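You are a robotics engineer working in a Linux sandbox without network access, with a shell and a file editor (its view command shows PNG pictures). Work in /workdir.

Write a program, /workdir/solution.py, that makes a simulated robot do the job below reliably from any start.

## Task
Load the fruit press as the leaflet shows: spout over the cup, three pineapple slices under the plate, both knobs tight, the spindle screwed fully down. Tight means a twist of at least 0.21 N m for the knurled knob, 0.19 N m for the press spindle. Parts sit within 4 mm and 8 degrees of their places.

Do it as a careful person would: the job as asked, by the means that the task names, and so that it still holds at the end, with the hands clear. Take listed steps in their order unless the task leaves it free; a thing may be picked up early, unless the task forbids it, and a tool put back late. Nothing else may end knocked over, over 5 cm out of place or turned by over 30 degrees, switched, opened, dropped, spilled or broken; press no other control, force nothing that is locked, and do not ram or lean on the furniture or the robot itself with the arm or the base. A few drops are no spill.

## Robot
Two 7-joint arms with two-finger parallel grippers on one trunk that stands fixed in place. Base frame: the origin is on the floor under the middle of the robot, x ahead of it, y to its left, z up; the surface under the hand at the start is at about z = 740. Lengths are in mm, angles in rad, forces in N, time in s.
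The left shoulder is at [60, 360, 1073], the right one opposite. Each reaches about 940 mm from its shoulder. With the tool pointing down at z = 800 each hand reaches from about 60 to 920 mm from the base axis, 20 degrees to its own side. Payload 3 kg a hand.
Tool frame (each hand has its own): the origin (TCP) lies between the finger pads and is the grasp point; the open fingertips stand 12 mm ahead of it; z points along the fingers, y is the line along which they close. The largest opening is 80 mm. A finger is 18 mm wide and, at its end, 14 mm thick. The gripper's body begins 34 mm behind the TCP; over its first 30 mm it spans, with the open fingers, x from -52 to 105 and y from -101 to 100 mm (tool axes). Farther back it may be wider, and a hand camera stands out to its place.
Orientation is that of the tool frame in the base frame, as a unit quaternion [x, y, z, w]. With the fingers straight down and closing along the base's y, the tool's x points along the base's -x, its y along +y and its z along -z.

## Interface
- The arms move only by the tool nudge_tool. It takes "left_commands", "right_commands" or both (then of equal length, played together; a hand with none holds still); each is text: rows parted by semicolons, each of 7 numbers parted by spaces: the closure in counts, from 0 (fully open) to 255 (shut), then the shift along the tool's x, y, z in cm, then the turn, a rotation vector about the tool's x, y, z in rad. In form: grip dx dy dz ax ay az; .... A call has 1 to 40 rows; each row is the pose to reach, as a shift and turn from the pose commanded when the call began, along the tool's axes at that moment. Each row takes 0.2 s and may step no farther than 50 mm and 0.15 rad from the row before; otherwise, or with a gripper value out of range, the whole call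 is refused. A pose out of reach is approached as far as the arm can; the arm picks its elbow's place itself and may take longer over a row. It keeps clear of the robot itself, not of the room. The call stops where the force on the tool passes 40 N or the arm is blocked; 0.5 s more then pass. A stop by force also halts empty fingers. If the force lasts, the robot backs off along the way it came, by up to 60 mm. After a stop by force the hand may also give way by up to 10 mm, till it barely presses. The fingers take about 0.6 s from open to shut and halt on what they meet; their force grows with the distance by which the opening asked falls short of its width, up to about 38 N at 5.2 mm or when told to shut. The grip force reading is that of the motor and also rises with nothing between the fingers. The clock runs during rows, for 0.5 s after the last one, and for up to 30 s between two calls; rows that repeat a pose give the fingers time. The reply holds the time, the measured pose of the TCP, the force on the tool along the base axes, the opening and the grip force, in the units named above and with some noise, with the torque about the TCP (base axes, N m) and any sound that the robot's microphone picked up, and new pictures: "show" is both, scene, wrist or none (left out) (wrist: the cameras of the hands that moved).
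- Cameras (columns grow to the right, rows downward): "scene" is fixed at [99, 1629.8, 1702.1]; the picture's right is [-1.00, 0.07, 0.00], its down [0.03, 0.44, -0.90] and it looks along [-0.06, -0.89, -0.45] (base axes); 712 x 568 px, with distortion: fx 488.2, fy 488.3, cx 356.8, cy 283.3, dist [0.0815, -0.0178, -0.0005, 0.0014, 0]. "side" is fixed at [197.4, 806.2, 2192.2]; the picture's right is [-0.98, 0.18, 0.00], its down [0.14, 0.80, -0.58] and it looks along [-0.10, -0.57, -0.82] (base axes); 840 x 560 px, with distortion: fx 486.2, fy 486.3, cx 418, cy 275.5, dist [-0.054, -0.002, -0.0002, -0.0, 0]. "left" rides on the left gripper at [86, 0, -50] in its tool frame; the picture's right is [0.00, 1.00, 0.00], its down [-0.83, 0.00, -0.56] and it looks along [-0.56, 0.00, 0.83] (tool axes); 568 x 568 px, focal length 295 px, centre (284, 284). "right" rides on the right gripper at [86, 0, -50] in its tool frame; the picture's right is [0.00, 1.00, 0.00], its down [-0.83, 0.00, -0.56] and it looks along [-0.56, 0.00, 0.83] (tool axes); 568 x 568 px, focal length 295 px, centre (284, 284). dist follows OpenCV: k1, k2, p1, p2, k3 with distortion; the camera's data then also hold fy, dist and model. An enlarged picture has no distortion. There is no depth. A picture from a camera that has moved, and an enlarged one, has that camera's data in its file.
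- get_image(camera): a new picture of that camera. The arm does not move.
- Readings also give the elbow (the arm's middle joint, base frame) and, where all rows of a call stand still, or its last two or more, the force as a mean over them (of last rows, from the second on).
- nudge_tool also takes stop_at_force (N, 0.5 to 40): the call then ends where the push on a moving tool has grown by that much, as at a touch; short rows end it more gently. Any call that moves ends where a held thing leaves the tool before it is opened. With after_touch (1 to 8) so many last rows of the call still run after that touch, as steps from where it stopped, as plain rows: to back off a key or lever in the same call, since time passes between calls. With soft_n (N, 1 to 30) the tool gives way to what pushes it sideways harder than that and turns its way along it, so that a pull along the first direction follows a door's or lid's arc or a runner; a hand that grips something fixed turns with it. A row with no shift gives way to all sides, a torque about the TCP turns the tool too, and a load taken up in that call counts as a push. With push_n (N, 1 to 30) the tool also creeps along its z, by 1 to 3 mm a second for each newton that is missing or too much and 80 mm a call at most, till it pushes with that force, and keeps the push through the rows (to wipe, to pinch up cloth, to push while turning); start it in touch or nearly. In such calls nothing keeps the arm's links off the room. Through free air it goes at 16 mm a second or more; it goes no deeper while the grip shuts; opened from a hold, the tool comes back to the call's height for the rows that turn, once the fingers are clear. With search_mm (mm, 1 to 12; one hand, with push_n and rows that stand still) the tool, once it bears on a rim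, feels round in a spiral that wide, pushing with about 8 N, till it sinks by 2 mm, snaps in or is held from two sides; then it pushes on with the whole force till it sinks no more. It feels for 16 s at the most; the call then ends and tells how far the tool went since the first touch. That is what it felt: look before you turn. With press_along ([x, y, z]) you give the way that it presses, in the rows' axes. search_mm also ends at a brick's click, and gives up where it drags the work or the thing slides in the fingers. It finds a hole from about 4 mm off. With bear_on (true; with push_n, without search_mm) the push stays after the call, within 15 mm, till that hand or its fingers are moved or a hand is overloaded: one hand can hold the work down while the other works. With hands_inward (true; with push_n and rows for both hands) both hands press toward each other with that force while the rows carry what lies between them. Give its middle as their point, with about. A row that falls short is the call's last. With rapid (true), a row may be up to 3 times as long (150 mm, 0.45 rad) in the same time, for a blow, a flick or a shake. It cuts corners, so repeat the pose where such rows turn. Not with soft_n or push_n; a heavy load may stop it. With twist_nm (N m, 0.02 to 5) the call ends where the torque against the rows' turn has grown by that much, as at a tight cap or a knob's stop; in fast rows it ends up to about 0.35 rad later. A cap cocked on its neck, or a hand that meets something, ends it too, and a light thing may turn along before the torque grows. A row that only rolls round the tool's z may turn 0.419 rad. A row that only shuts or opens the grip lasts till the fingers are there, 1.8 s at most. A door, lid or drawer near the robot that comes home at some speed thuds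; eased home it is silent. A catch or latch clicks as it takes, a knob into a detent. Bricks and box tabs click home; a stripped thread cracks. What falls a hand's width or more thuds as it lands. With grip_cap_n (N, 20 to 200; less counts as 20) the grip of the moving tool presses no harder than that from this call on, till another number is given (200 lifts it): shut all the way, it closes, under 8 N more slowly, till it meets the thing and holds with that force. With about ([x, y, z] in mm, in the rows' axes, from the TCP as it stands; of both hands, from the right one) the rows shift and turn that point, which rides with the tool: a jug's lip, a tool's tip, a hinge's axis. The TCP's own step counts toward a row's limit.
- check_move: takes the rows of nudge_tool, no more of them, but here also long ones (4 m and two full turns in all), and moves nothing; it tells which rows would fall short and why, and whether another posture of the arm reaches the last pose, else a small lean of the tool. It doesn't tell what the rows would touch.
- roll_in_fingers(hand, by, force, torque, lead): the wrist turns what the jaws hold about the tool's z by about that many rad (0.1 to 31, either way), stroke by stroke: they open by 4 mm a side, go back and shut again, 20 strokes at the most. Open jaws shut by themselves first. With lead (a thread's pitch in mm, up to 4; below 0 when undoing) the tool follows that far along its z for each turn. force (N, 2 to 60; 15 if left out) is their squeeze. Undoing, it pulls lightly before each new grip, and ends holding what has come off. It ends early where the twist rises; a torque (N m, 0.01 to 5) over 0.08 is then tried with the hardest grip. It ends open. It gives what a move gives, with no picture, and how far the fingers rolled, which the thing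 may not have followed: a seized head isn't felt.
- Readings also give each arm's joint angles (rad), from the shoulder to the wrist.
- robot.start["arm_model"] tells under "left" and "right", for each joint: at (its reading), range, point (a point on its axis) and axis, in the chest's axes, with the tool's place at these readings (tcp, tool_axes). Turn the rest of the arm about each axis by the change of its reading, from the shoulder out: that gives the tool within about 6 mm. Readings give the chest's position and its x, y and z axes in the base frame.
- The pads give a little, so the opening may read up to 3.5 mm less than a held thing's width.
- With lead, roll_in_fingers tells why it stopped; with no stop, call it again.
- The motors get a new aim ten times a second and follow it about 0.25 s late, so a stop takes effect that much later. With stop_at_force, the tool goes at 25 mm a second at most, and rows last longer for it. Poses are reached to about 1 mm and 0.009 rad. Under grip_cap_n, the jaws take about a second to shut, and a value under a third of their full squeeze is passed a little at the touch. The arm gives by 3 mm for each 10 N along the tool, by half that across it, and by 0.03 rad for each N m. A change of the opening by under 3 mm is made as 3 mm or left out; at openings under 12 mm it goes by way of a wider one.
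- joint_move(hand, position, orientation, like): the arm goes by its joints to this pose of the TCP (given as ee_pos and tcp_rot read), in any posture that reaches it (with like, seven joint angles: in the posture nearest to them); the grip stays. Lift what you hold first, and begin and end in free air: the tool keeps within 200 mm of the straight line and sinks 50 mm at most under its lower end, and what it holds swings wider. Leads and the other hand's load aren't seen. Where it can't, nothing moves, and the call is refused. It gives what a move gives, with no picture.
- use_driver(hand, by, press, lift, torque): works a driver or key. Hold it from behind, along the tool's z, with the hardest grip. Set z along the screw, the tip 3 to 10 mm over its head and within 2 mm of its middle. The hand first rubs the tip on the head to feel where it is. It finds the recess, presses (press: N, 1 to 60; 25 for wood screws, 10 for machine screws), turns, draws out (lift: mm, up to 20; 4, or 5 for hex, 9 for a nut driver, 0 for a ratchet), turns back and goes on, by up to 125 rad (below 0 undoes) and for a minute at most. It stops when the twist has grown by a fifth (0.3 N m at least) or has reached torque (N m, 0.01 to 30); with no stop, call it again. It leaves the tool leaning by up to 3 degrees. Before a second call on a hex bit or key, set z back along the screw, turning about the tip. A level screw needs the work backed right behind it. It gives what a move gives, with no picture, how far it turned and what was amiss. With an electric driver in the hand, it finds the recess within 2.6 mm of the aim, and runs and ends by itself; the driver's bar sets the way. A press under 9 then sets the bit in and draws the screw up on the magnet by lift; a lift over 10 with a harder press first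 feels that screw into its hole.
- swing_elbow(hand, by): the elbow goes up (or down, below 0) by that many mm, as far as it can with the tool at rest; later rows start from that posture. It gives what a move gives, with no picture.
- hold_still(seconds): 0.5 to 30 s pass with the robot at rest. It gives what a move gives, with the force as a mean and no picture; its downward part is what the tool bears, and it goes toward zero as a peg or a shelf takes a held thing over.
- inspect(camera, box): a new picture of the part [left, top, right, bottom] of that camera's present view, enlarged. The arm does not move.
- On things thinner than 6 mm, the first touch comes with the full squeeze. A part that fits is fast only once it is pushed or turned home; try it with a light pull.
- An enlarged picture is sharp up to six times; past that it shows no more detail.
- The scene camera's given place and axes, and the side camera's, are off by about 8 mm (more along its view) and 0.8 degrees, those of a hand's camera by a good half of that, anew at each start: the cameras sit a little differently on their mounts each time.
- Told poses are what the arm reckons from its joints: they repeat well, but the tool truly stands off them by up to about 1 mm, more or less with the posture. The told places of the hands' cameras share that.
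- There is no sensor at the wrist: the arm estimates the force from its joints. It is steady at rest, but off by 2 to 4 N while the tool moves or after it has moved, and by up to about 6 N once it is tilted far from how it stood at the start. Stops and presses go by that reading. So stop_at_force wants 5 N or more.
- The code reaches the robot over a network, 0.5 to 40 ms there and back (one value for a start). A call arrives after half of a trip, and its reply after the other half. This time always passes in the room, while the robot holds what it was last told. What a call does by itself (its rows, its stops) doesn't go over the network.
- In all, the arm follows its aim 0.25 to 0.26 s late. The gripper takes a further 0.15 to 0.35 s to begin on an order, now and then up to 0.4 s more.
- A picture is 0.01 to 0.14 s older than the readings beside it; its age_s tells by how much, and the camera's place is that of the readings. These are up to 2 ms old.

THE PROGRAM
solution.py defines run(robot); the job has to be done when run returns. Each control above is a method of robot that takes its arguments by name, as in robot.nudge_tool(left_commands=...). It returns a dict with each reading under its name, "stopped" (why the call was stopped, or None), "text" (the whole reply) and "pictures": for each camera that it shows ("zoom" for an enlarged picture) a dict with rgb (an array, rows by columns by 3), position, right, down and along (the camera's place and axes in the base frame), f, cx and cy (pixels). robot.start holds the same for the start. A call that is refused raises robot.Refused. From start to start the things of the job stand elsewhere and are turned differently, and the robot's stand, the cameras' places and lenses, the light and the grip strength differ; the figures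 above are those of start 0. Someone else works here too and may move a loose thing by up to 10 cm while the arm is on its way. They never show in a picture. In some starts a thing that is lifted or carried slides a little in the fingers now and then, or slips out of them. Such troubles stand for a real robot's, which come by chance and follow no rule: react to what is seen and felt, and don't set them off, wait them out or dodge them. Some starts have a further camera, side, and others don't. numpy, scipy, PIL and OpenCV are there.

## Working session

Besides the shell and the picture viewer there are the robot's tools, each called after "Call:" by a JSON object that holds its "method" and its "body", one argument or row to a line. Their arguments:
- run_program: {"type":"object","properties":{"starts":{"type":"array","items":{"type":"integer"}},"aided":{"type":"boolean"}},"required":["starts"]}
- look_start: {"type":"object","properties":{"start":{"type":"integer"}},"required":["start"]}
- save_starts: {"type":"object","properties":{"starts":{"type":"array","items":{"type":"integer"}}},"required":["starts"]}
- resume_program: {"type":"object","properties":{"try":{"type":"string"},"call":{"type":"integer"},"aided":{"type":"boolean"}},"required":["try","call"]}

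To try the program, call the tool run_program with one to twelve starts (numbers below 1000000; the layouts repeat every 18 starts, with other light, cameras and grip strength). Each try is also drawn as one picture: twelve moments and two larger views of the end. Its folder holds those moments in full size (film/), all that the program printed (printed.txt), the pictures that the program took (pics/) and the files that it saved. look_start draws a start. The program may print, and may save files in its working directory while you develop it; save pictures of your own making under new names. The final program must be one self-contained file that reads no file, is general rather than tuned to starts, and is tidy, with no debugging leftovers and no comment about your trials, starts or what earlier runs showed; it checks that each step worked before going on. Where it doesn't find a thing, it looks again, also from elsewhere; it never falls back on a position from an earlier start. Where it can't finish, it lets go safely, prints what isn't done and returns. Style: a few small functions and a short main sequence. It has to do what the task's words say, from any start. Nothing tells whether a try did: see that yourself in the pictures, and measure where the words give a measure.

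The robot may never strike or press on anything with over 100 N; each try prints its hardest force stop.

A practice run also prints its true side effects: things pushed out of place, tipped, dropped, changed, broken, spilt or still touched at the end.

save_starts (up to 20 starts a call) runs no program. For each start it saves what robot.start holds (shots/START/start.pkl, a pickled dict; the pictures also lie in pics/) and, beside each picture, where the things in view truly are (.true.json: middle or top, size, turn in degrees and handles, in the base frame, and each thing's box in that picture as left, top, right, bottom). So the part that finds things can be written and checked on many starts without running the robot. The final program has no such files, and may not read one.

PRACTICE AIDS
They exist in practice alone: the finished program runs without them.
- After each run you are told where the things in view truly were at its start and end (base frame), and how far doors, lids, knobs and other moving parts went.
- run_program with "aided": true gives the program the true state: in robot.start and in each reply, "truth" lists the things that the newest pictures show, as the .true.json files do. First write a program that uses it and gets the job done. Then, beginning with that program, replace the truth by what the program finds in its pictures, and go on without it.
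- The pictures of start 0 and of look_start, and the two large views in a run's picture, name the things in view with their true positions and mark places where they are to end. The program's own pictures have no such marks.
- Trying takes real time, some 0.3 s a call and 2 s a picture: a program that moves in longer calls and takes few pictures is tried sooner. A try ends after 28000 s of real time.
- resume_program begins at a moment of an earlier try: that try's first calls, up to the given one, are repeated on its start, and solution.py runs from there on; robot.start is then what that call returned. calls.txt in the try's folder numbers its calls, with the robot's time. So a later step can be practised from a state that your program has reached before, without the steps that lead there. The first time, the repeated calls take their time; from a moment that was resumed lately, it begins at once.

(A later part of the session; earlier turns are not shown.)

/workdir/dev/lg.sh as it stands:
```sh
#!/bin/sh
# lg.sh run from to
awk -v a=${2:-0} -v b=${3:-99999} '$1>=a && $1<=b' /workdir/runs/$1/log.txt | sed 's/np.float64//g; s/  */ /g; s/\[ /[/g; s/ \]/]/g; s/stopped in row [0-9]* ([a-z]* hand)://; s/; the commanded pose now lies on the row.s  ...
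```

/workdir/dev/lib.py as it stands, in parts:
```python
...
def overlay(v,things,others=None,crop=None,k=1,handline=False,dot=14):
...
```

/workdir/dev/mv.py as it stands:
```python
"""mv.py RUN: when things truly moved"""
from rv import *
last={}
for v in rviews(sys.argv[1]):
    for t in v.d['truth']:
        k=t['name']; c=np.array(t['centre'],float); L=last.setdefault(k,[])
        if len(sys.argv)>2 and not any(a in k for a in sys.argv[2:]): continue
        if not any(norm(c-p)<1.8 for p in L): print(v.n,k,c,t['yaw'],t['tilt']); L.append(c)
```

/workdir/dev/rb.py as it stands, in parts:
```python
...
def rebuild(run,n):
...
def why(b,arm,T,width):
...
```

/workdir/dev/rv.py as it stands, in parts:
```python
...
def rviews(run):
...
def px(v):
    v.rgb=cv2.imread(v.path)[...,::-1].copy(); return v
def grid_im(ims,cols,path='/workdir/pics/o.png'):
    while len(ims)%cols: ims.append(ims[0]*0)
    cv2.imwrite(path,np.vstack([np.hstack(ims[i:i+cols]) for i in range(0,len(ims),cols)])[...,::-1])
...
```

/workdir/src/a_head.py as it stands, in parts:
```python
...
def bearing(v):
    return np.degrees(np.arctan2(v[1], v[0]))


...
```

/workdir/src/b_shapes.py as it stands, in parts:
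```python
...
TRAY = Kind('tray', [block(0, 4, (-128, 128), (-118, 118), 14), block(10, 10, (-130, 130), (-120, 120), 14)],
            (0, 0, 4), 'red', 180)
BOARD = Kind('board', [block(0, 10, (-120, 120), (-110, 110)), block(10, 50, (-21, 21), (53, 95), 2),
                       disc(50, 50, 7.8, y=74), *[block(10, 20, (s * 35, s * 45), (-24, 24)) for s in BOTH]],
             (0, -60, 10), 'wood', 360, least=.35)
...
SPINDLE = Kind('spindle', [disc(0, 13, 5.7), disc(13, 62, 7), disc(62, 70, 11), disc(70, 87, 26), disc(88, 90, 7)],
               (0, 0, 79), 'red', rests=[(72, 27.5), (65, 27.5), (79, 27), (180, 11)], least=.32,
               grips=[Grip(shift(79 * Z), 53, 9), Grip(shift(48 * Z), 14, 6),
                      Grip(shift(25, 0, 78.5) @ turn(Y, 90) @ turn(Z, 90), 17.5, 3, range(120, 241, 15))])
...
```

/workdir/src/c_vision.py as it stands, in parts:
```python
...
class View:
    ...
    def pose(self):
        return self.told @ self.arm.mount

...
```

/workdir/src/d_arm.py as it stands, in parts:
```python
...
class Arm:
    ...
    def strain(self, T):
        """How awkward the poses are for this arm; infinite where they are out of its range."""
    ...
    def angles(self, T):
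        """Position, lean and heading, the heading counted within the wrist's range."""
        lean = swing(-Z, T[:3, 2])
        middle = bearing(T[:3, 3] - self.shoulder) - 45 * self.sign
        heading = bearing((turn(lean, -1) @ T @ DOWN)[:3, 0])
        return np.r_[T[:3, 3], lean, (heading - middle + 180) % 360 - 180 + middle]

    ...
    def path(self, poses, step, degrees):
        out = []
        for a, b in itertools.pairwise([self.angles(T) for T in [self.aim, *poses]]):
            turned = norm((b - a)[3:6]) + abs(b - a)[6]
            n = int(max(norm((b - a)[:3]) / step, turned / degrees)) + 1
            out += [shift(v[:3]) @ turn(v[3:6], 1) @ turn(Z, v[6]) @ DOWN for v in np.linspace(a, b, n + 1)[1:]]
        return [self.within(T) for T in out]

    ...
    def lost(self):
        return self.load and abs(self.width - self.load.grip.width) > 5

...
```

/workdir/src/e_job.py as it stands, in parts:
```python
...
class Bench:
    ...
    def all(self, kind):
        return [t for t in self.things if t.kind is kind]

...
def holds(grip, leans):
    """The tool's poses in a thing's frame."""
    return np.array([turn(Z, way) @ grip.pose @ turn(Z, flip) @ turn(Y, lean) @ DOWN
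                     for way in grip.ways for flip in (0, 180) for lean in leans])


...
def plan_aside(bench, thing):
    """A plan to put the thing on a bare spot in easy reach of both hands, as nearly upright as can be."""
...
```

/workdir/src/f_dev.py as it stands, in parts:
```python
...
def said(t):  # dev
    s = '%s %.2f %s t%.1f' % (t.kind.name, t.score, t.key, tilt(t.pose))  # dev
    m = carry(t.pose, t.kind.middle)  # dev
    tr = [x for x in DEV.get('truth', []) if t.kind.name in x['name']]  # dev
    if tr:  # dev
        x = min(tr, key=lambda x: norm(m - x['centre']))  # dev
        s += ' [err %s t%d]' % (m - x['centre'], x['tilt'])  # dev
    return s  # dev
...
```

Call:
{"method": "run_program", "body": {
  "starts": [25,42,37,41,45,48,50,51],
  "aided": true
}}

```text
start 25: the program ran to its end; ended at 1219 s after 568 calls; force stops 0; side effects: none; picture: runs/022_start25/film.png
truly, at the start (base frame, mm): fruit press frame middle [632.0, -151.0, 829.0], turned 90.0 degrees; juice cup middle [682.0, 189.0, 764.0], turned -89.0 degrees; spouted juice pan middle [707.0, 41.0, 755.0], turned -89.0 degrees; perforated sleeve middle [743.0, 150.0, 779.0], turned -89.0 degrees; pineapple slice middle [439.0, 136.0, 748.0], turned 165.0 degrees; pineapple slice middle [596.0, 98.0, 752.0], turned -39.0 degrees; pineapple slice middle [598.0, 12.0, 752.0], turned 11.0 degrees; press plate middle [573.0, -398.0, 761.0], turned 131.0 degrees; press crossbar middle [664.0, -403.0, 770.0], turned -93.0 degrees; knurled knob middle [755.0, -333.0, 759.0], turned -55.0 degrees; knurled knob middle [568.0, -541.0, 749.0], turned -28.0 degrees; press spindle middle [795.0, -454.0, 762.0], turned 24.0 degrees; press parts board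 middle [664.0, -403.0, 765.0], turned -93.0 degrees; red press tray middle [668.0, 99.0, 745.0], turned -89.0 degrees
truly, at the end (base frame, mm): fruit press frame middle [632.0, -151.0, 829.0], turned 90.0 degrees; juice cup middle [695.0, -150.0, 772.0], turned 54.0 degrees; spouted juice pan middle [616.0, -151.0, 807.0], turned 90.0 degrees; perforated sleeve middle [602.0, -151.0, 835.0], turned -101.0 degrees; pineapple slice middle [602.0, -151.0, 846.0], turned 125.0 degrees; pineapple slice middle [602.0, -150.0, 829.0], turned -46.0 degrees; pineapple slice middle [602.0, -151.0, 812.0], turned 30.0 degrees; press plate middle [601.0, -151.0, 866.0], turned 157.0 degrees; press crossbar middle [602.0, -151.0, 902.0], turned 90.0 degrees; knurled knob middle [602.0, -219.0, 915.0], turned -54.0 degrees; knurled knob middle [602.0, -83.0, 915.0], turned -37.0 degrees; press spindle middle [794.0, -451.0, 762.0], turned 47.0 degrees; press parts board middle [664.0, -403.0, 765.0], turned -93.0 degrees
slice: the fingers missed it; trying again
Stopped: there is no way to take the spindle. Not done: spindle.

start 42: the program ran to its end; ended at 1461 s after 590 calls; force stops 0; side effects: none; picture: runs/022_start42/film.png
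truly, at the start (base frame, mm): fruit press frame middle [717.0, -3.0, 829.0], turned 174.0 degrees; juice cup middle [703.0, 332.0, 764.0], turned -157.0 degrees; spouted juice pan middle [756.0, 204.0, 755.0], turned -91.0 degrees; perforated sleeve middle [770.0, 435.0, 775.0], turned 59.0 degrees; pineapple slice middle [546.0, 274.0, 748.0], turned -171.0 degrees; pineapple slice middle [545.0, 397.0, 748.0], turned -158.0 degrees; pineapple slice middle [633.0, 171.0, 752.0], turned 143.0 degrees; press plate middle [609.0, -287.0, 761.0], turned 87.0 degrees; press crossbar middle [700.0, -255.0, 770.0], turned -90.0 degrees; knurled knob middle [784.0, -327.0, 759.0], turned -142.0 degrees; knurled knob middle [675.0, -385.0, 751.0], turned 49.0 degrees; press spindle middle [807.0, -220.0, 762.0], turned -81.0 degrees; press parts board middle [700.0, -255.0, 765.0], turned -90.0 degrees; red press tray middle [720.0, 263.0, 745.0], turned -91.0 degrees
truly, at the end (base frame, mm): fruit press frame middle [717.0, -3.0, 829.0], turned 174.0 degrees; juice cup middle [723.0, 58.0, 772.0], turned -176.0 degrees; spouted juice pan middle [716.0, -17.0, 807.0], turned 174.0 degrees; perforated sleeve middle [713.0, -32.0, 835.0], turned 51.0 degrees; pineapple slice middle [715.0, -35.0, 829.0], turned -163.0 degrees; pineapple slice middle [713.0, -32.0, 846.0], turned -165.0 degrees; pineapple slice middle [714.0, -32.0, 812.0], turned 157.0 degrees; press plate middle [713.0, -33.0, 866.0], turned 96.0 degrees; press crossbar middle [715.0, -32.0, 902.0], turned 174.0 degrees; knurled knob middle [782.0, -39.0, 915.0], turned -151.0 degrees; knurled knob middle [646.0, -26.0, 915.0], turned 57.0 degrees; press spindle middle [715.0, -32.0, 924.0], turned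 -103.0 degrees

start 37: the program ran to its end; ended at 597 s after 349 calls; force stops 0; side effects: none; picture: runs/022_start37/film.png
truly, at the start (base frame, mm): fruit press frame middle [648.0, -180.0, 829.0], turned -90.0 degrees; juice cup middle [675.0, 155.0, 764.0], turned -90.0 degrees; spouted juice pan middle [697.0, 7.0, 755.0], turned -90.0 degrees; perforated sleeve middle [735.0, 115.0, 779.0], turned -90.0 degrees; pineapple slice middle [526.0, 223.0, 748.0], turned -50.0 degrees; pineapple slice middle [412.0, 38.0, 748.0], turned 127.0 degrees; pineapple slice middle [588.0, -21.0, 752.0], turned 10.0 degrees; press plate middle [571.0, -614.0, 751.0], turned -47.0 degrees; press crossbar middle [659.0, -458.0, 770.0], turned -93.0 degrees; knurled knob middle [563.0, -362.0, 759.0], turned -146.0 degrees; knurled knob middle [503.0, -511.0, 749.0], turned 116.0 degrees; press spindle middle [760.0, -358.0, 764.0], turned 45.0 degrees; red press tray middle [660.0, 65.0, 745.0], turned -90.0 degrees; press parts board middle [659.0, -458.0, 765.0], turned -93.0 degrees
truly, at the end (base frame, mm): fruit press frame middle [648.0, -180.0, 829.0], turned -90.0 degrees; juice cup middle [587.0, -181.0, 772.0], turned -60.0 degrees; spouted juice pan middle [663.0, -180.0, 807.0], turned -90.0 degrees; perforated sleeve middle [679.0, -180.0, 835.0], turned -105.0 degrees; pineapple slice middle [678.0, -180.0, 846.0], turned -59.0 degrees; pineapple slice middle [680.0, -180.0, 829.0], turned 80.0 degrees; pineapple slice middle [678.0, -181.0, 812.0], turned -1.0 degrees; press plate middle [782.0, -165.0, 751.0], turned 68.0 degrees; press crossbar middle [659.0, -458.0, 770.0], turned -93.0 degrees; knurled knob middle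 [563.0, -362.0, 759.0], turned -146.0 degrees; knurled knob middle [503.0, -511.0, 749.0], turned 116.0 degrees; press spindle middle [760.0, -358.0, 764.0], turned 45.0 degrees; press parts board middle [659.0, -458.0, 765.0], turned -93.0 degrees
plate: stopped in row 18 (right hand): the held thing left the tool; the commanded pose is now the measured one; trying again
Stopped: there is no way to take the plate. Not done: plate, crossbar, knobs, spindle.

start 41: the program ran to its end; ended at 1462 s after 643 calls; force stops 0; side effects: none; picture: runs/022_start41/film.png
truly, at the start (base frame, mm): fruit press frame middle [601.0, -215.0, 829.0], turned -93.0 degrees; juice cup middle [603.0, 140.0, 764.0], turned 179.0 degrees; spouted juice pan middle [646.0, -17.0, 755.0], turned -94.0 degrees; perforated sleeve middle [692.0, 88.0, 779.0], turned -94.0 degrees; pineapple slice middle [502.0, 232.0, 748.0], turned -31.0 degrees; pineapple slice middle [541.0, 49.0, 752.0], turned -44.0 degrees; pineapple slice middle [535.0, -37.0, 752.0], turned 6.0 degrees; press plate middle [470.0, -518.0, 757.0], turned -88.0 degrees; press crossbar middle [607.0, -470.0, 770.0], turned -89.0 degrees; knurled knob middle [725.0, -379.0, 753.0], turned 144.0 degrees; knurled knob middle [556.0, -585.0, 759.0], turned -127.0 degrees; press spindle middle [701.0, -537.0, 767.0], turned 63.0 degrees; red press tray middle [613.0, 43.0, 745.0], turned -94.0 degrees; press parts board middle [607.0, -470.0, 765.0], turned -89.0 degrees
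truly, at the end (base frame, mm): fruit press frame middle [601.0, -215.0, 829.0], turned -93.0 degrees; juice cup middle [540.0, -211.0, 772.0], turned 169.0 degrees; spouted juice pan middle [617.0, -215.0, 807.0], turned -93.0 degrees; perforated sleeve middle [632.0, -215.0, 835.0], turned -80.0 degrees; pineapple slice middle [631.0, -216.0, 846.0], turned -43.0 degrees; pineapple slice middle [630.0, -215.0, 829.0], turned -68.0 degrees; pineapple slice middle [632.0, -216.0, 812.0], turned -23.0 degrees; press plate middle [632.0, -215.0, 866.0], turned -62.0 degrees; press crossbar middle [631.0, -216.0, 902.0], turned -93.0 degrees; knurled knob middle [635.0, -148.0, 915.0], turned -130.0 degrees; knurled knob middle [627.0, -284.0, 915.0], turned -117.0 degrees; press spindle middle [631.0, -216.0, 924.0], turned 147.0 degrees; press parts board middle [607.0, -470.0, 765.0], turned -89.0 degrees
crossbar: something near it has been moved; trying again
knob: something near it has been moved; trying again

start 45: the program ran to its end; ended at 1547 s after 647 calls; force stops 0; side effects: none; picture: runs/022_start45/film.png
truly, at the start (base frame, mm): fruit press frame middle [604.0, -150.0, 829.0], turned -90.0 degrees; juice cup middle [673.0, 269.0, 760.0], turned -114.0 degrees; spouted juice pan middle [647.0, 57.0, 755.0], turned -90.0 degrees; perforated sleeve middle [685.0, 165.0, 779.0], turned -90.0 degrees; pineapple slice middle [555.0, 195.0, 752.0], turned 100.0 degrees; pineapple slice middle [577.0, 285.0, 748.0], turned 169.0 degrees; pineapple slice middle [528.0, 60.0, 752.0], turned -16.0 degrees; press plate middle [434.0, -446.0, 751.0], turned -147.0 degrees; press crossbar middle [618.0, -404.0, 770.0],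 turned -83.0 degrees; knurled knob middle [524.0, -373.0, 759.0], turned 154.0 degrees; knurled knob middle [563.0, -525.0, 759.0], turned -128.0 degrees; press spindle middle [671.0, -351.0, 767.0], turned -131.0 degrees; press parts board middle [618.0, -404.0, 765.0], turned -83.0 degrees; red press tray middle [610.0, 115.0, 745.0], turned -90.0 degrees; fruit press leaflet middle [864.0, -167.0, 873.0], turned -91.0 degrees
truly, at the end (base frame, mm): fruit press frame middle [604.0, -150.0, 829.0], turned -90.0 degrees; juice cup middle [541.0, -149.0, 772.0], turned -89.0 degrees; spouted juice pan middle [620.0, -150.0, 807.0], turned -90.0 degrees; perforated sleeve middle [634.0, -150.0, 835.0], turned -92.0 degrees; pineapple slice middle [634.0, -150.0, 829.0], turned 106.0 degrees; pineapple slice middle [634.0, -150.0, 846.0], turned 163.0 degrees; pineapple slice middle [634.0, -150.0, 812.0], turned -49.0 degrees; press plate middle [635.0, -150.0, 866.0], turned -115.0 degrees; press crossbar middle [635.0, -150.0, 902.0], turned -90.0 degrees; knurled knob middle [634.0, -82.0, 915.0], turned 165.0 degrees; knurled knob middle [634.0, -218.0, 915.0], turned 157.0 degrees; press spindle middle [635.0, -150.0, 924.0], turned -118.0 degrees; press parts board middle [618.0, -404.0, 765.0], turned -83.0 degrees
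knob: stopped in row 5 (right hand): the held thing left the tool; the commanded pose is now the measured one; trying again

start 48: the program ran to its end; ended at 1584 s after 834 calls; force stops 0; side effects: none; picture: runs/022_start48/film.png
truly, at the start (base frame, mm): fruit press frame middle [587.0, -56.0, 829.0], turned 91.0 degrees; juice cup middle [588.0, 301.0, 764.0], turned -67.0 degrees; spouted juice pan middle [648.0, 157.0, 755.0], turned -90.0 degrees; perforated sleeve middle [685.0, 265.0, 779.0], turned -90.0 degrees; pineapple slice middle [427.0, 336.0, 748.0], turned -46.0 degrees; pineapple slice middle [372.0, 190.0, 748.0], turned -31.0 degrees; pineapple slice middle [522.0, 134.0, 752.0], turned 70.0 degrees; press plate middle [501.0, -323.0, 761.0], turned -43.0 degrees; press crossbar middle [600.0, -305.0, 770.0], turned -90.0 degrees; knurled knob middle [479.0, -196.0, 751.0], turned 38.0 degrees; knurled knob middle [455.0, -425.0, 749.0], turned -100.0 degrees; press spindle middle [661.0, -236.0, 767.0], turned 154.0 degrees; red press tray middle [610.0, 215.0, 745.0], turned -90.0 degrees; press parts board middle [600.0, -305.0, 765.0], turned -90.0 degrees; fruit press leaflet middle [867.0, -82.0, 873.0], turned -90.0 degrees
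truly, at the end (base frame, mm): fruit press frame middle [597.0, -3.0, 833.0], turned 89.0 degrees; juice cup middle [659.0, -2.0, 775.0], turned -36.0 degrees; spouted juice pan middle [581.0, -2.0, 811.0], turned 89.0 degrees; perforated sleeve middle [574.0, -12.0, 841.0], turned -113.0 degrees; pineapple slice middle [575.0, -16.0, 849.0], turned -95.0 degrees; pineapple slice middle [574.0, -13.0, 833.0], turned -60.0 degrees; pineapple slice middle [571.0, -10.0, 816.0], turned 47.0 degrees; press plate middle [575.0, -15.0, 870.0], turned -19.0 degrees; press crossbar middle [568.0, -6.0, 906.0], turned 89.0 degrees; knurled knob middle [567.0, -75.0, 915.0], turned 101.0 degrees; knurled knob middle [839.0, 595.0, 749.0], turned 135.0 degrees; press spindle middle [659.0, -239.0, 767.0], turned -172.0 degrees; press parts board middle [600.0, -305.0, 765.0], turned -90.0 degrees
sleeve: it is not where it was; trying again
knob: it doesn't go in; trying again
knob: it doesn't go in; trying again
Stopped: there is no way to take the knob. Not done: knobs, spindle.

start 50: the program ran to its end; ended at 1402 s after 643 calls; force stops 0; side effects: none; picture: runs/022_start50/film.png
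truly, at the start (base frame, mm): fruit press frame middle [674.0, -93.0, 829.0], turned -97.0 degrees; juice cup middle [698.0, 266.0, 764.0], turned -91.0 degrees; spouted juice pan middle [717.0, 117.0, 755.0], turned -91.0 degrees; perforated sleeve middle [757.0, 224.0, 779.0], turned -91.0 degrees; pineapple slice middle [596.0, 274.0, 752.0], turned 137.0 degrees; pineapple slice middle [414.0, 132.0, 748.0], turned 151.0 degrees; pineapple slice middle [607.0, 92.0, 752.0], turned 9.0 degrees; press plate middle [507.0, -454.0, 751.0], turned 169.0 degrees; press crossbar middle [656.0, -354.0, 770.0], turned -91.0 degrees; knurled knob middle [717.0, -274.0, 759.0], turned -94.0 degrees; knurled knob middle [629.0, -522.0, 749.0], turned 73.0 degrees; press spindle middle [602.0, -257.0, 766.0], turned 50.0 degrees; press parts board middle [656.0, -354.0, 765.0], turned -91.0 degrees; red press tray middle [681.0, 176.0, 745.0], turned -91.0 degrees; fruit press leaflet middle [906.0, -210.0, 873.0], turned -90.0 degrees
truly, at the end (base frame, mm): fruit press frame middle [674.0, -93.0, 829.0], turned -97.0 degrees; juice cup middle [613.0, -85.0, 772.0], turned -79.0 degrees; spouted juice pan middle [690.0, -95.0, 807.0], turned -97.0 degrees; perforated sleeve middle [704.0, -97.0, 835.0], turned -119.0 degrees; pineapple slice middle [705.0, -98.0, 846.0], turned 140.0 degrees; pineapple slice middle [701.0, -95.0, 829.0], turned 104.0 degrees; pineapple slice middle [704.0, -97.0, 812.0], turned 9.0 degrees; press plate middle [704.0, -97.0, 866.0], turned -152.0 degrees; press crossbar middle [704.0, -96.0, 902.0], turned -97.0 degrees; knurled knob middle [712.0, -29.0, 915.0], turned -121.0 degrees; knurled knob middle [695.0, -164.0, 915.0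], turned -131.0 degrees; press spindle middle [704.0, -96.0, 924.0], turned 98.0 degrees; press parts board middle [656.0, -354.0, 765.0], turned -91.0 degrees

start 51: the program ran to its end; ended at 1497 s after 627 calls; force stops 0; side effects: none; picture: runs/022_start51/film.png
truly, at the start (base frame, mm): fruit press frame middle [618.0, -1.0, 829.0], turned -84.0 degrees; juice cup middle [658.0, 420.0, 760.0], turned -115.0 degrees; spouted juice pan middle [669.0, 200.0, 755.0], turned -90.0 degrees; perforated sleeve middle [707.0, 308.0, 779.0], turned -90.0 degrees; pineapple slice middle [560.0, 345.0, 752.0], turned -90.0 degrees; pineapple slice middle [559.0, 259.0, 752.0], turned -40.0 degrees; pineapple slice middle [559.0, 173.0, 752.0], turned 10.0 degrees; press plate middle [461.0, -295.0, 757.0], turned -14.0 degrees; press crossbar middle [600.0, -255.0, 770.0], turned -90.0 degrees; knurled knob middle [538.0, -195.0, 759.0], turned -104.0 degrees; knurled knob middle [469.0, -411.0, 749.0], turned -124.0 degrees; press spindle middle [692.0, -304.0, 767.0], turned 68.0 degrees; red press tray middle [631.0, 258.0, 745.0], turned -90.0 degrees; press parts board middle [600.0, -255.0, 765.0], turned -90.0 degrees; fruit press leaflet middle [878.0, -20.0, 873.0], turned -90.0 degrees
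truly, at the end (base frame, mm): fruit press frame middle [618.0, -1.0, 829.0], turned -84.0 degrees; juice cup middle [557.0, -7.0, 772.0], turned -103.0 degrees; spouted juice pan middle [634.0, 1.0, 807.0], turned -83.0 degrees; perforated sleeve middle [648.0, 2.0, 835.0], turned -111.0 degrees; pineapple slice middle [647.0, 2.0, 846.0], turned -116.0 degrees; pineapple slice middle [649.0, 1.0, 829.0], turned -63.0 degrees; pineapple slice middle [648.0, 2.0, 812.0], turned -15.0 degrees; press plate middle [648.0, 2.0, 866.0], turned 7.0 degrees; press crossbar middle [648.0, 3.0, 902.0], turned -84.0 degrees; knurled knob middle [640.0, 70.0, 915.0], turned -110.0 degrees; knurled knob middle [655.0, -65.0, 915.0], turned -108.0 degrees; press spindle middle [648.0, 3.0, 924.0], turned 98.0 degrees; press parts board middle [599.0, -254.0, 765.0], turned -90.0 degrees
```

```bash
cd /workdir
W=175 dev/lg.sh 022_start25 510 600 | tail -12; echo; W=175 dev/lg.sh 022_start37 300 400 | tail -22; echo; cd dev; OMP_NUM_THREADS=1 python3 mv.py 022_start48 frame sleeve | head -20; cd ..; grep "RETRY\|INSTALL\|stop\|short" runs/022_start48/log.txt | sed 's/  */ /g; s/the force on the tool changed by as much as was asked/FORCE/; s/stopped in row [0-9]* ([a-z]* hand)://; s/; the commanded pose now lies on the row.s line, as far along as the tool got//' | cut -c1-130 | head -50
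```

```text
 552 1167 track knob 0.79 [601. -82.2 917.7] t0.0 [err [-1. 0.8 -0.8] t0] moved [0.6 0.1 0.5] scores [0.69, 0.79]
 552 1167 seat knob [-0.9 -1. 0.] 0.0
 558 1174 track spindle 0.56 [764.4 -461.4 776.3] t63.3 [err [-1.2 0.3 -1.] t65] moved [-0.8 5.7 -0.5] scores [0.44, 0.56]
 558 1174 INSTALL spindle
 564 1181 track spindle 0.55 [764.1 -461.3 776.5] t63.2 [err [-1.4 0.2 -0.8] t65] moved [-0.3 0. 0.2] scores [0.55]
 564 1181 seat spindle [-312.8 -162.3 -193.5] 63.2
 564 1181 no plan
 564 1181 no plan
 564 1181 no plan
 564 1181 no plan
 564 1181 FAILED there is no way to take the spindle
 568 1219 END

 301 505 track slice 0.87 [678.8 -179.9 855.] t0.0 [err [0.8 0.1 0.8] t0] moved [0.1 -0. 0.] scores [0.82, 0.87]
 301 505 INSTALL plate
 307 512 track plate 0.79 [571.3 -613.5 745.6] t0.3 [err [0.4 0.5 1.6] t0] moved [-0.7 1.7 2.3] scores [0.79]
 307 512 seat plate [433.4 -108.4 -113.9] 0.0
 309 512 plan right cost 0.0 room 8 w 21 pick [571.3 -613.5 763.6 0. -0. 0. 12.] put [678.6 -179.8 877.5 0. -0. 0. 60.1] 2
 313 516 sight plate 0.83 [571.5 -613.6 745.1] t0.0 [err [0.5 0.4 1.1] t0] moved [0.2 -0.1 -0.5]
 317 525 grip 20.9
 320 532 stop right  the held thing left the tool; the commanded pose is now the measured one [705.8 -195.4 912.7] of [706.4 -195.6 912.3] w 0.0
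 320 532 RETRY plate  the held thing left the tool; the commanded pose is now the measured one
 330 542 track frame 0.63 [678.7 -180. 796.3] t0.2 [err [1. 0. -0.4] t0] moved [0.1 -0. -0.2] scores [0.63]
 330 542 track plate 0.92 [784.8 -163.6 755.5] t176.4 [err [2.7 1. -2.5] t180] moved [78.9 31.9 -139.3] scores [0.11, 0.58, 0.92]
 336 553 track plate 0.88 [783.4 -163.5 757.] t176.0 [err [1.3 1. -1.] t180] moved [-1.4 0.1 1.5] scores [0.88]
 336 553 seat plate [-16. 104.7 -102.3] 176.0
 342 561 track spindle 0.48 [731.2 -369.3 776.4] t64.5 [err [0.2 -1.2 -2.3] t67] moved [0.3 0.8 -0.6] scores [0.38, 0.48]
 348 568 track knob 0.78 [563.3 -361.5 762.4] t0.1 [err [0.2 0.5 -0.1] t0] moved [-0.5 0.5 -0.2] scores [0.78, 0.78]
 348 568 no plan
 348 568 no plan
 348 568 no plan
 348 568 no plan
 348 568 no plan
 348 568 FAILED there is no way to take the plate
 349 597 END

5 fruit press frame [587. -56. 829.] 91.0 0
5 perforated sleeve [685. 265. 779.] -90.0 0
150 perforated sleeve [628. 289. 779.] -89.0 0
152 perforated sleeve [610. 296. 779.] -90.0 0
182 perforated sleeve [588. -49. 870.] -112.0 0
184 perforated sleeve [526. -65. 870.] -112.0 0
193 perforated sleeve [557. -57. 835.] -112.0 0
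507 fruit press frame [599.  -5. 833.] 87.0 3
507 perforated sleeve [576. -12. 841.] -115.0 7
527 fruit press frame [598.  -3. 833.] 88.0 3
539 perforated sleeve [574. -10. 841.] -113.0 7
816 perforated sleeve [574. -12. 841.] -113.0 7
 53 101 INSTALL cup
 92 135 put short 0.0 off [0.3 0.1]
 101 150 INSTALL pan
 128 201 put short 0.0 off [-0.1 -0.2]
 137 219 INSTALL sleeve
 152 234 RETRY sleeve it is not where it was
 187 280 put short 0.3 off [0.8 0.1]
 196 294 INSTALL slice
 223 332 put short -1.0 off [ 0.2 -0.2]
 232 347 INSTALL slice
 257 377 put short -1.2 off [-0. 0.4]
 271 397 stop right  FORCE [560.4 -57.4 849.9] of [560.4 -57.3 846.5] w 0.0
 280 408 INSTALL slice
 307 446 stop left  FORCE [557.7 -56.9 882.3] of [557.6 -56.5 882.4] w 53.8
 307 446 put short -1.1 off [ 0.1 -0.4]
 316 461 INSTALL plate
 341 494 put short 0.6 off [0.5 0.7]
 350 505 INSTALL crossbar
 375 542 put short -0.2 off [-0.1 -0.4]
 394 575 INSTALL knob
 421 623 stop right  FORCE [ 559.2 -124.2 932.2] of [ 558.8 -123.8 926.5] w 29.8
 422 624 stop right  FORCE [ 559.1 -124.2 932.1] of [ 558.8 -123.8 926.5] w 29.8
 423 629 put short 0.4 off [-0.3 -0.2]
 459 850 INSTALL knob
 484 882 stop right  FORCE [556. 11.6 927.4] of [556.2 11.8 925.3] w 29.4
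 484 882 put short 1.1 off [-0.2 -0.2]
 512 923 stop left  FORCE [570.6 59.5 942.2] of [570.5 60. 923.1] w 27.5
 513 925 stop left  FORCE [570.9 59.5 942.2] of [570.5 60. 923.1] w 27.7
 514 931 put short 13.5 off [2.3 0.4]
 522 940 stop left  FORCE [571.4 61.5 937.7] of [571.1 62. 926.1] w 27.5
 523 942 stop left  FORCE [571.4 61.5 937.7] of [571.1 62. 926.1] w 27.5
 524 946 put short 10.6 off [ 0.3 -0.5]
 532 956 stop left  FORCE [570. 64.6 941.8] of [569.5 64.9 928.2] w 27.5
 533 958 stop left  FORCE [569.9 64.5 941.7] of [569.5 64.9 928.2] w 27.5
 534 963 put short 8.4 off [ 0.6 -1.8]
 535 965 RETRY knob it doesn't go in
 572 1031 stop left  FORCE [567. 69. 939.5] of [566.4 69. 927.6] w 27.7
 573 1032 stop left  FORCE [567.1 69.2 939.4] of [566.4 69. 927.6] w 27.7
 574 1039 put short 4.7 off [0.5 5.3]
 582 1049 stop left  FORCE [566. 69.2 939.3] of [566.1 69.3 928.3] w 27.7
 583 1050 stop left  FORCE [566. 69.1 939.3] of [566.1 69.3 928.3] w 27.7
 584 1059 put short 3.9 off [-0.7 4.3]
 592 1069 stop left  FORCE [566.6 70.3 939.2] of [566. 69.4 929.1] w 27.7
 593 1071 stop left  FORCE [566.6 69.7 939.4] of [566. 69.4 929.1] w 27.7
 594 1075 put short 3.3 off [0.7 4.4]
 595 1077 RETRY knob it doesn't go in
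 631 1153 stop left  FORCE [565.5 68.8 940. ] of [565.8 69.1 930.4] w 28.5
 632 1154 stop left  FORCE [565.5 68.8 940. ] of [565.8 69.1 930.4] w 28.5
 633 1171 put short 6.9 off [-1.2 1.3]
 641 1181 stop left  FORCE [565.4 69.1 939. ] of [565.7 69.4 929.7] w 27.7
```

```bash
cd /workdir && W=180 dev/lg.sh 022_start48 376 394; echo ...; W=180 dev/lg.sh 022_start48 423 512; awk '$1>=484 && $1<=500' runs/022_start48/trace.txt | sed 's/  */ /g' | cut -c1-160
```

```text
 386 564 track frame 0.67 [557. -55.8 796.9] t0.1 [err [-0.2 0.8 0.1] t0] moved [-0.2 0.8 0.9] scores [0.67]
 386 564 track crossbar 0.81 [556.4 -20.4 906.9] t0.0 [err [0.1 0.6 0.8] t0] moved [0.1 -0.7 -0.] scores [0.72, 0.81]
 386 564 seat crossbar [-0.7 0.1 -0.] 0.1
 394 575 track knob 0.75 [478.1 -195.4 753.8] t8.0 [err [-0.4 0.6 -0.7] t12] moved [-0.6 0.3 1.2] scores [0.74, 0.75]
 394 575 INSTALL knob
...
 423 629 search time: 629.3
 423 629 put short 0.4 off [-0.3 -0.2]
 432 639 track frame 0.64 [557. -56.3 796.] t0.0 [err [-0.2 0.1 -0.7] t0] moved [-0.5 -0.1 0.1] scores [0.64]
 432 639 track knob 0.83 [558.2 -124.6 925.6] t0.0 [err [0.2 0.4 0.1] t0] moved [0. -0. 0.2] scores [0.71, 0.83]
 432 639 seat knob [-0.3 -0.1 -0.] 0.0
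 432 639 TIGHTEN knob
 437 643 sight knob 0.69 [558.6 -124.1 924.9] t0.0 [err [0.6 0.9 -0.6] t0] moved [0.5 0.5 -0.6]
 441 650 grip 29.4
 442 715 roll 0.27 None 18.326 7 [558.1 -124.7 927.7] 45.8
 443 780 roll 0.27 None 15.708 6 [558.1 -124.2 925.2] 45.8
 444 824 roll 0.27 the twist at the wrist rose to the torque asked for 4.084 5 [558.1 -124.1 924.4] 46.6
 445 836 roll 0.36 the twist at the wrist rose to the torque asked for 0.017 2 [558. -124.4 924.4] 42.9
 453 844 track frame 0.64 [557.2 -56.4 796.2] t0.1 [err [-0. 0. -0.5] t0] moved [0.1 -0.1 0.2] scores [0.64]
 453 844 track knob 0.80 [558.4 -124.7 918.6] t0.0 [err [0.4 0.3 0.1] t0] moved [-0.5 -0.6 0.7] scores [0.71, 0.8]
 453 844 seat knob [-0.1 0. -0.] 0.0
 459 850 track knob 0.80 [455. -425.3 752.4] t3.0 [err [0.1 -0.5 -0.1] t0] moved [-0.5 -0.8 -0.] scores [0.8, 0.8]
 459 850 INSTALL knob
 465 856 track knob 0.82 [454.8 -425.3 752.8] t2.0 [err [-0.1 -0.4 0.3] t0] moved [-0.2 -0. 0.4] scores [0.82, 0.81]
 465 856 seat knob [-435.1 108.2 -173.1] 0.0
 467 856 plan right cost 0.0 room 8 w 29 pick [454.8 -425.3 753.6 0. -0. 0. 29.6] put [556.3 11.4 926.6 0. -0. 0. 75.9] 2
 471 860 sight knob 0.78 [454.6 -425. 752.8] t0.0 [err [-0.4 -0. 0.3] t0] moved [-0.2 0.3 0.]
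 475 868 grip 29.4
 481 876 hold same 0.74 best 0.71 moved [-0.3 -0. 0.2 0.1 0.3 0.] bias [-1.3 1.1 -2.] w 29.4 knob 0.82 [524.6 19.4 960.7] t0.2 [err [-0.4 -0.7 0.2] t0]
 481 876 track frame 0.61 [557. -56.5 796.] t0.1 [err [-0.3 -0.2 -0.7] t0] moved [-0.2 -0.1 -0.2] scores [0.61]
 484 882 stop right  FORCE [556. 11.6 927.4] of [556.2 11.8 925.3] w 29.4
 484 882 put short 1.1 off [-0.2 -0.2]
 493 896 track frame 0.62 [556. -54.7 795.2] t1.3 [err [-1.6 2.4 -1.2] t0] moved [-1.1 1.7 -0.8] scores [0.62]
 493 896 track knob 0.78 [556.5 10.4 923.3] t0.0 [err [0.5 -0.6 -2.2] t0] moved [1.8 -2.6 -1.5] scores [0.69, 0.78]
 493 896 seat knob [-5.2 -2.8 0.] 0.0
 495 896 plan left cost 0.0 room 8 w 29 pick [556.5 10.4 923.8 0. -0. 0. -79.1] put [553.5 15.6 923.8 0. -0. 0. -74.] 2
 499 900 sight knob 0.63 [556. 11.5 925.7] t0.0 [err [0. 0.5 0.2] t0] moved [-0.5 1. 2.3]
 503 908 grip 28.0
 509 914 hold same 0.22 best 0.50 moved [8. 0.1 -4.4 -0.3 9.9 -0.] bias [0.2 -0.2 -1.] w 27.5 knob 0.78 [522.6 7.1 958.3] t0.3 [err [-0.4 0.1 3.8] t16]
 509 914 track frame 0.46 [566.9 0.4 796.9] t0.2 [err [-2.5 4.4 -3.8] t3] moved [10.9 55.2 1.7] scores [0.05, 0.46]
 512 923 stop left  FORCE [570.6 59.5 942.2] of [570.5 60. 923.1] w 27.5
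484 right [556. 11.6 927.4 -0.2 0.1 0. 75.9] [0.195, 0.429, 0.48, 1.929, -0.262, 0.846, -0.511] 29.4 [2.2, 0.1, -0.9] miss 2.1
485 right [556. 11.6 927.3 -0.2 0.1 0. 75.9] [0.195, 0.429, 0.48, 1.929, -0.262, 0.846, -0.51] 36.5 [2.2, 0.2, -1.0] miss 0.1
486 right [556.3 11.2 972.4 -0.2 0.1 0. 75.9] [0.178, 0.36, 0.504, 1.902, -0.215, 0.935, -0.541] 36.5 [2.5, 1.1, -1.6] miss 0.5
487 right [ 399.2 -450.3 1079.1 -0. -0.1 0. -0.1] [-0.344, -0.632, 0.077, 2.646, 0.051, 1.126, -0.302] 36.5 [0.7, 2.1, -0.7] miss 1.2
489 left [ 555.8 -5.4 1019. 10.3 -0.1 0. -90.2] [0.136, 0.374, 0.611, 1.758, -0.367, 1.222, -0.695] 79.8 [-1.7, 0.4, -1.1] miss 1.9
492 left [ 548.2 26.3 1019.4 -8.3 -5. 0. -60. ] [-0.009, 0.136, 0.607, 2.11, -0.007, 0.764, -0.456] 79.8 [-0.7, -0.3, -1.5] miss 1.6
496 left [524.8 4.6 978.2 0. -0.2 0. -78.9] [0.063, 0.258, 0.618, 2.042, -0.194, 0.895, -0.592] 79.8 [-1.8, 1.8, -0.3] miss 0.7
498 left [587.7 16.7 978.3 0.1 0.2 0. -79.1] [0.065, 0.394, 0.565, 1.854, -0.25, 0.969, -0.642] 79.8 [-2.9, -0.4, -0.8] miss 0.6
500 left [587.6 16.5 977.8 -0. 0.2 0. -79.1] [0.065, 0.394, 0.564, 1.854, -0.251, 0.967, -0.641] 45.0 [-2.6, -0.4, -0.2] miss 0.9
```

```bash
cd /workdir && awk '$1>=501 && $1<=511' runs/022_start48/trace.txt | sed 's/  */ /g' | cut -c1-160; cd dev; cat > /tmp/t6.py <<'EOF'
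import sys; sys.path.insert(0,'/workdir/dev')
from rb import *
ims=[]
V=rviews('022_start48'); A={v.n:v for v in V}; print([n for n in A if 488<n<512])
th=[v for v in V if v.n>493][0].things
for n in [n for n in A if 488<n<494]: ims.append(overlay(px(A[n]),th,dot=10))
for n in [n for n in A if 503<n<508]: ims.append(overlay(px(A[n]),[],dot=8))
grid_im(ims,2)
EOF
OMP_NUM_THREADS=1 python3 /tmp/t6.py
```

```text
501 left [555.6 11.5 977.9 0. -0.2 0. -79.1] [0.063, 0.321, 0.588, 1.958, -0.222, 0.923, -0.62] 45.0 [-2.0, -0.7, -1.3] miss 0.7
502 left [556.3 11.8 926.2 0. -0.2 0. -79.1] [0.091, 0.405, 0.55, 1.988, -0.286, 0.824, -0.579] 45.0 [-1.8, 0.8, -1.7] miss 0.5
503 left [556.1 11.8 926.2 0. -0.2 0. -79.1] [0.091, 0.405, 0.552, 1.988, -0.286, 0.824, -0.579] 28.0 [-2.0, 0.7, -1.7] miss 0.3
505 left [556.5 11.4 965.6 0.4 0.1 0. -79.2] [0.075, 0.342, 0.574, 1.958, -0.237, 0.911, -0.611] 27.7 [-1.7, -1.6, -34.0] miss 0.7
506 left [583.9 25. 958.7 -0.3 -0. 0. -74.2] [0.073, 0.391, 0.538, 1.906, -0.244, 0.906, -0.565] 27.5 [-0.9, 0.3, 1.7] miss 0.5
508 left [522.5 7.4 958.8 -0.3 -0. 0. -74.2] [0.089, 0.276, 0.581, 2.07, -0.194, 0.846, -0.51] 27.5 [0.4, 0.5, -0.5] miss 0.4
510 left [570.3 59.2 958.6 -9.8 -2.2 0. -76.8] [-0.075, 0.264, 0.599, 2.128, -0.024, 0.681, -0.824] 27.5 [-2.4, 0.3, -1.2] miss 0.9
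511 left [570.2 59.2 954.5 -9.8 -2.2 0. -76.8] [-0.072, 0.271, 0.595, 2.131, -0.031, 0.67, -0.82] 27.5 [-1.8, 0.4, 0.5] miss 1.0
[490, 493, 497, 499, 504, 507, 509]
```

View /workdir/pics/o.png

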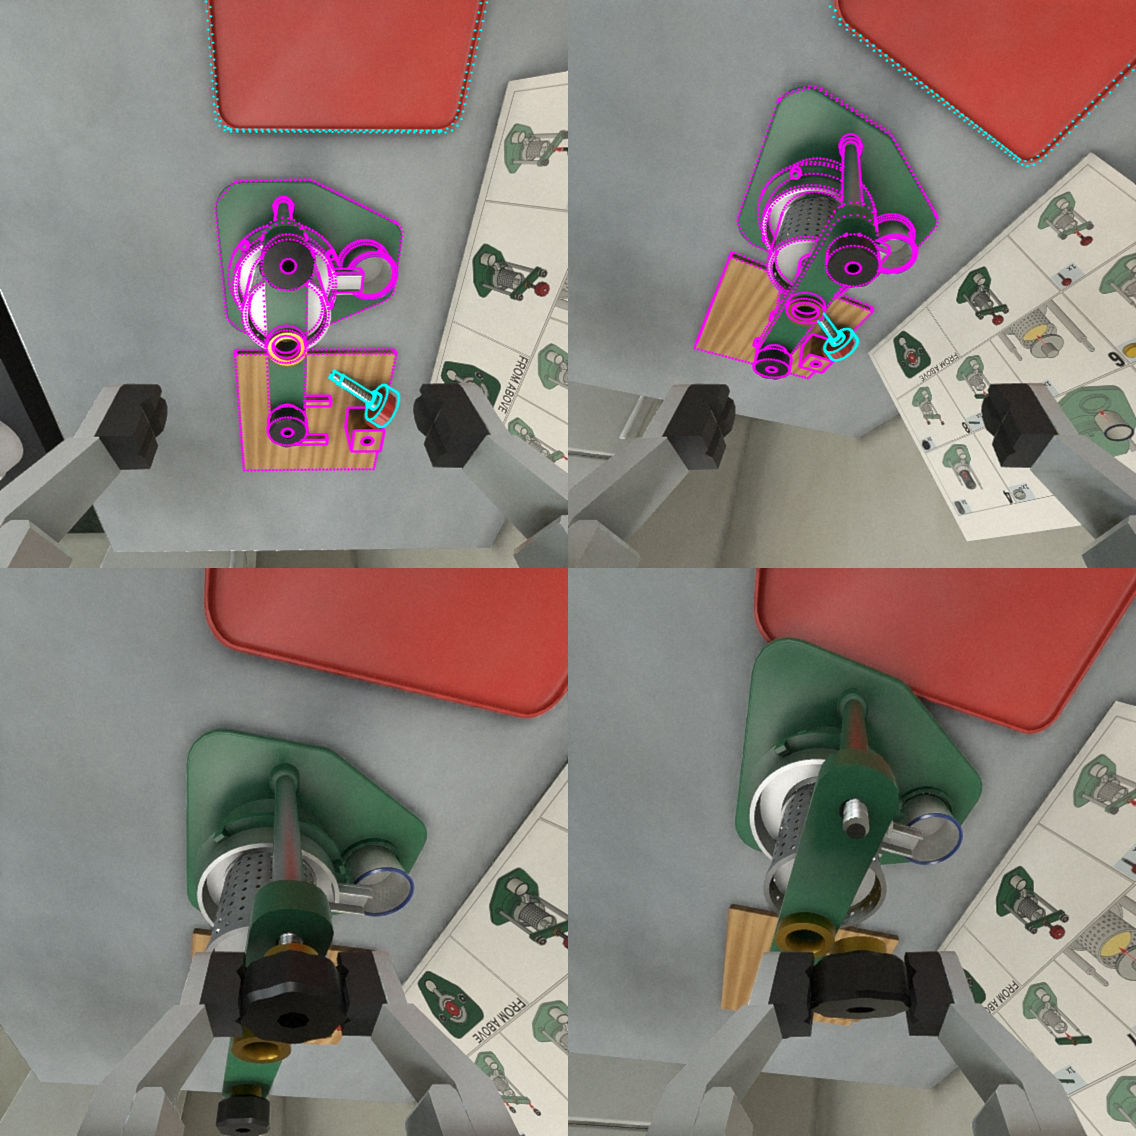

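```bash
cd /workdir/dev && cat > /tmp/t11.py <<'EOF'
import sys; sys.path.insert(0,'/workdir/dev')
from rb import *
b,V=rebuild('022_start25',564); t,=b.all(SPINDLE); print(said(t),bearing(t.pose[:3,2]))
for x in b.things:
    if x.kind in (BOARD,TRAY) or x.kind.name=='leaflet': print(x.kind.name,x.pose[:3,3],bearing(x.pose[:3,0]))
print(plan_aside(b,t) is not None)
arm=b.arms[1]; b.room=5
for g in SPINDLE.grips[:1]:
    H=holds(g,range(-180,180,10)); c=arm.strain(t.pose@H)
    for i in np.argsort(c)[:5]: print(g.width,arm.angles(t.pose@H[i]),c[i],why(b,arm,t.pose@H[i],g.width+10))
W=[px(v) for v in V if v.n<=564][-2:]
b2,V2=rebuild('022_start37',348); W2=[px(v) for v in V2 if v.n<=336][-2:]
grid_im([overlay(v,b.things,dot=8) for v in W]+[overlay(v,b2.things,dot=8) for v in W2],2)
EOF
OMP_NUM_THREADS=1 python3 /tmp/t11.py; grep "stock" ../runs/022_start25/log.txt | head -3
```

```text
spindle 0.00 [ 764.4 -461.4  776.3] t63.3 -159.45562960449016
leaflet [ 852.4 -110.9  804.3] 177.16949689856358
tray [666.5  98.  740.2] 90.69600890305132
board [ 662.1 -402.6  740.1] -92.95304723991023
   0    0   no plan
   0    0   no plan
   0    0   no plan
   0    0   no plan
False
53 [ 764.4 -461.4  776.3    4.7  -12.4    0.    20.5] 0.5601626273838015 ['hand/board 28.4']
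53 [ 764.4 -461.4  776.3  -10.7   -8.4    0.    27.7] 0.6408781995819869 ['hand/board 37.3', 'grip/board 2.8']
53 [ 764.4 -461.4  776.3    1.1   -3.1    0.    20.5] 0.7194699669406127 ['hand/board 27.1']
53 [ 764.4 -461.4  776.3   -5.9  -17.2    0.    28.9] 0.8353507292434115 ['hand/board 38.3', 'grip/board 3.5']
53 [ 764.4 -461.4  776.3   15.8   -9.1    0.    12.2] 1.3114304906124485 ['hand/spindl 24.6']
  46   62  stock frame 0.71 [ 601.5 -150.5  796.5] t0.0 [err [-0.8  0.5 -0.2] t0]
  46   62  stock tray 0.81 [666.5  98.  744.5] t0.1 [err [-1.5 -1.   0.5] t0]
  46   62  stock board 0.68 [ 602.2 -399.5  750.5] t0.1
```

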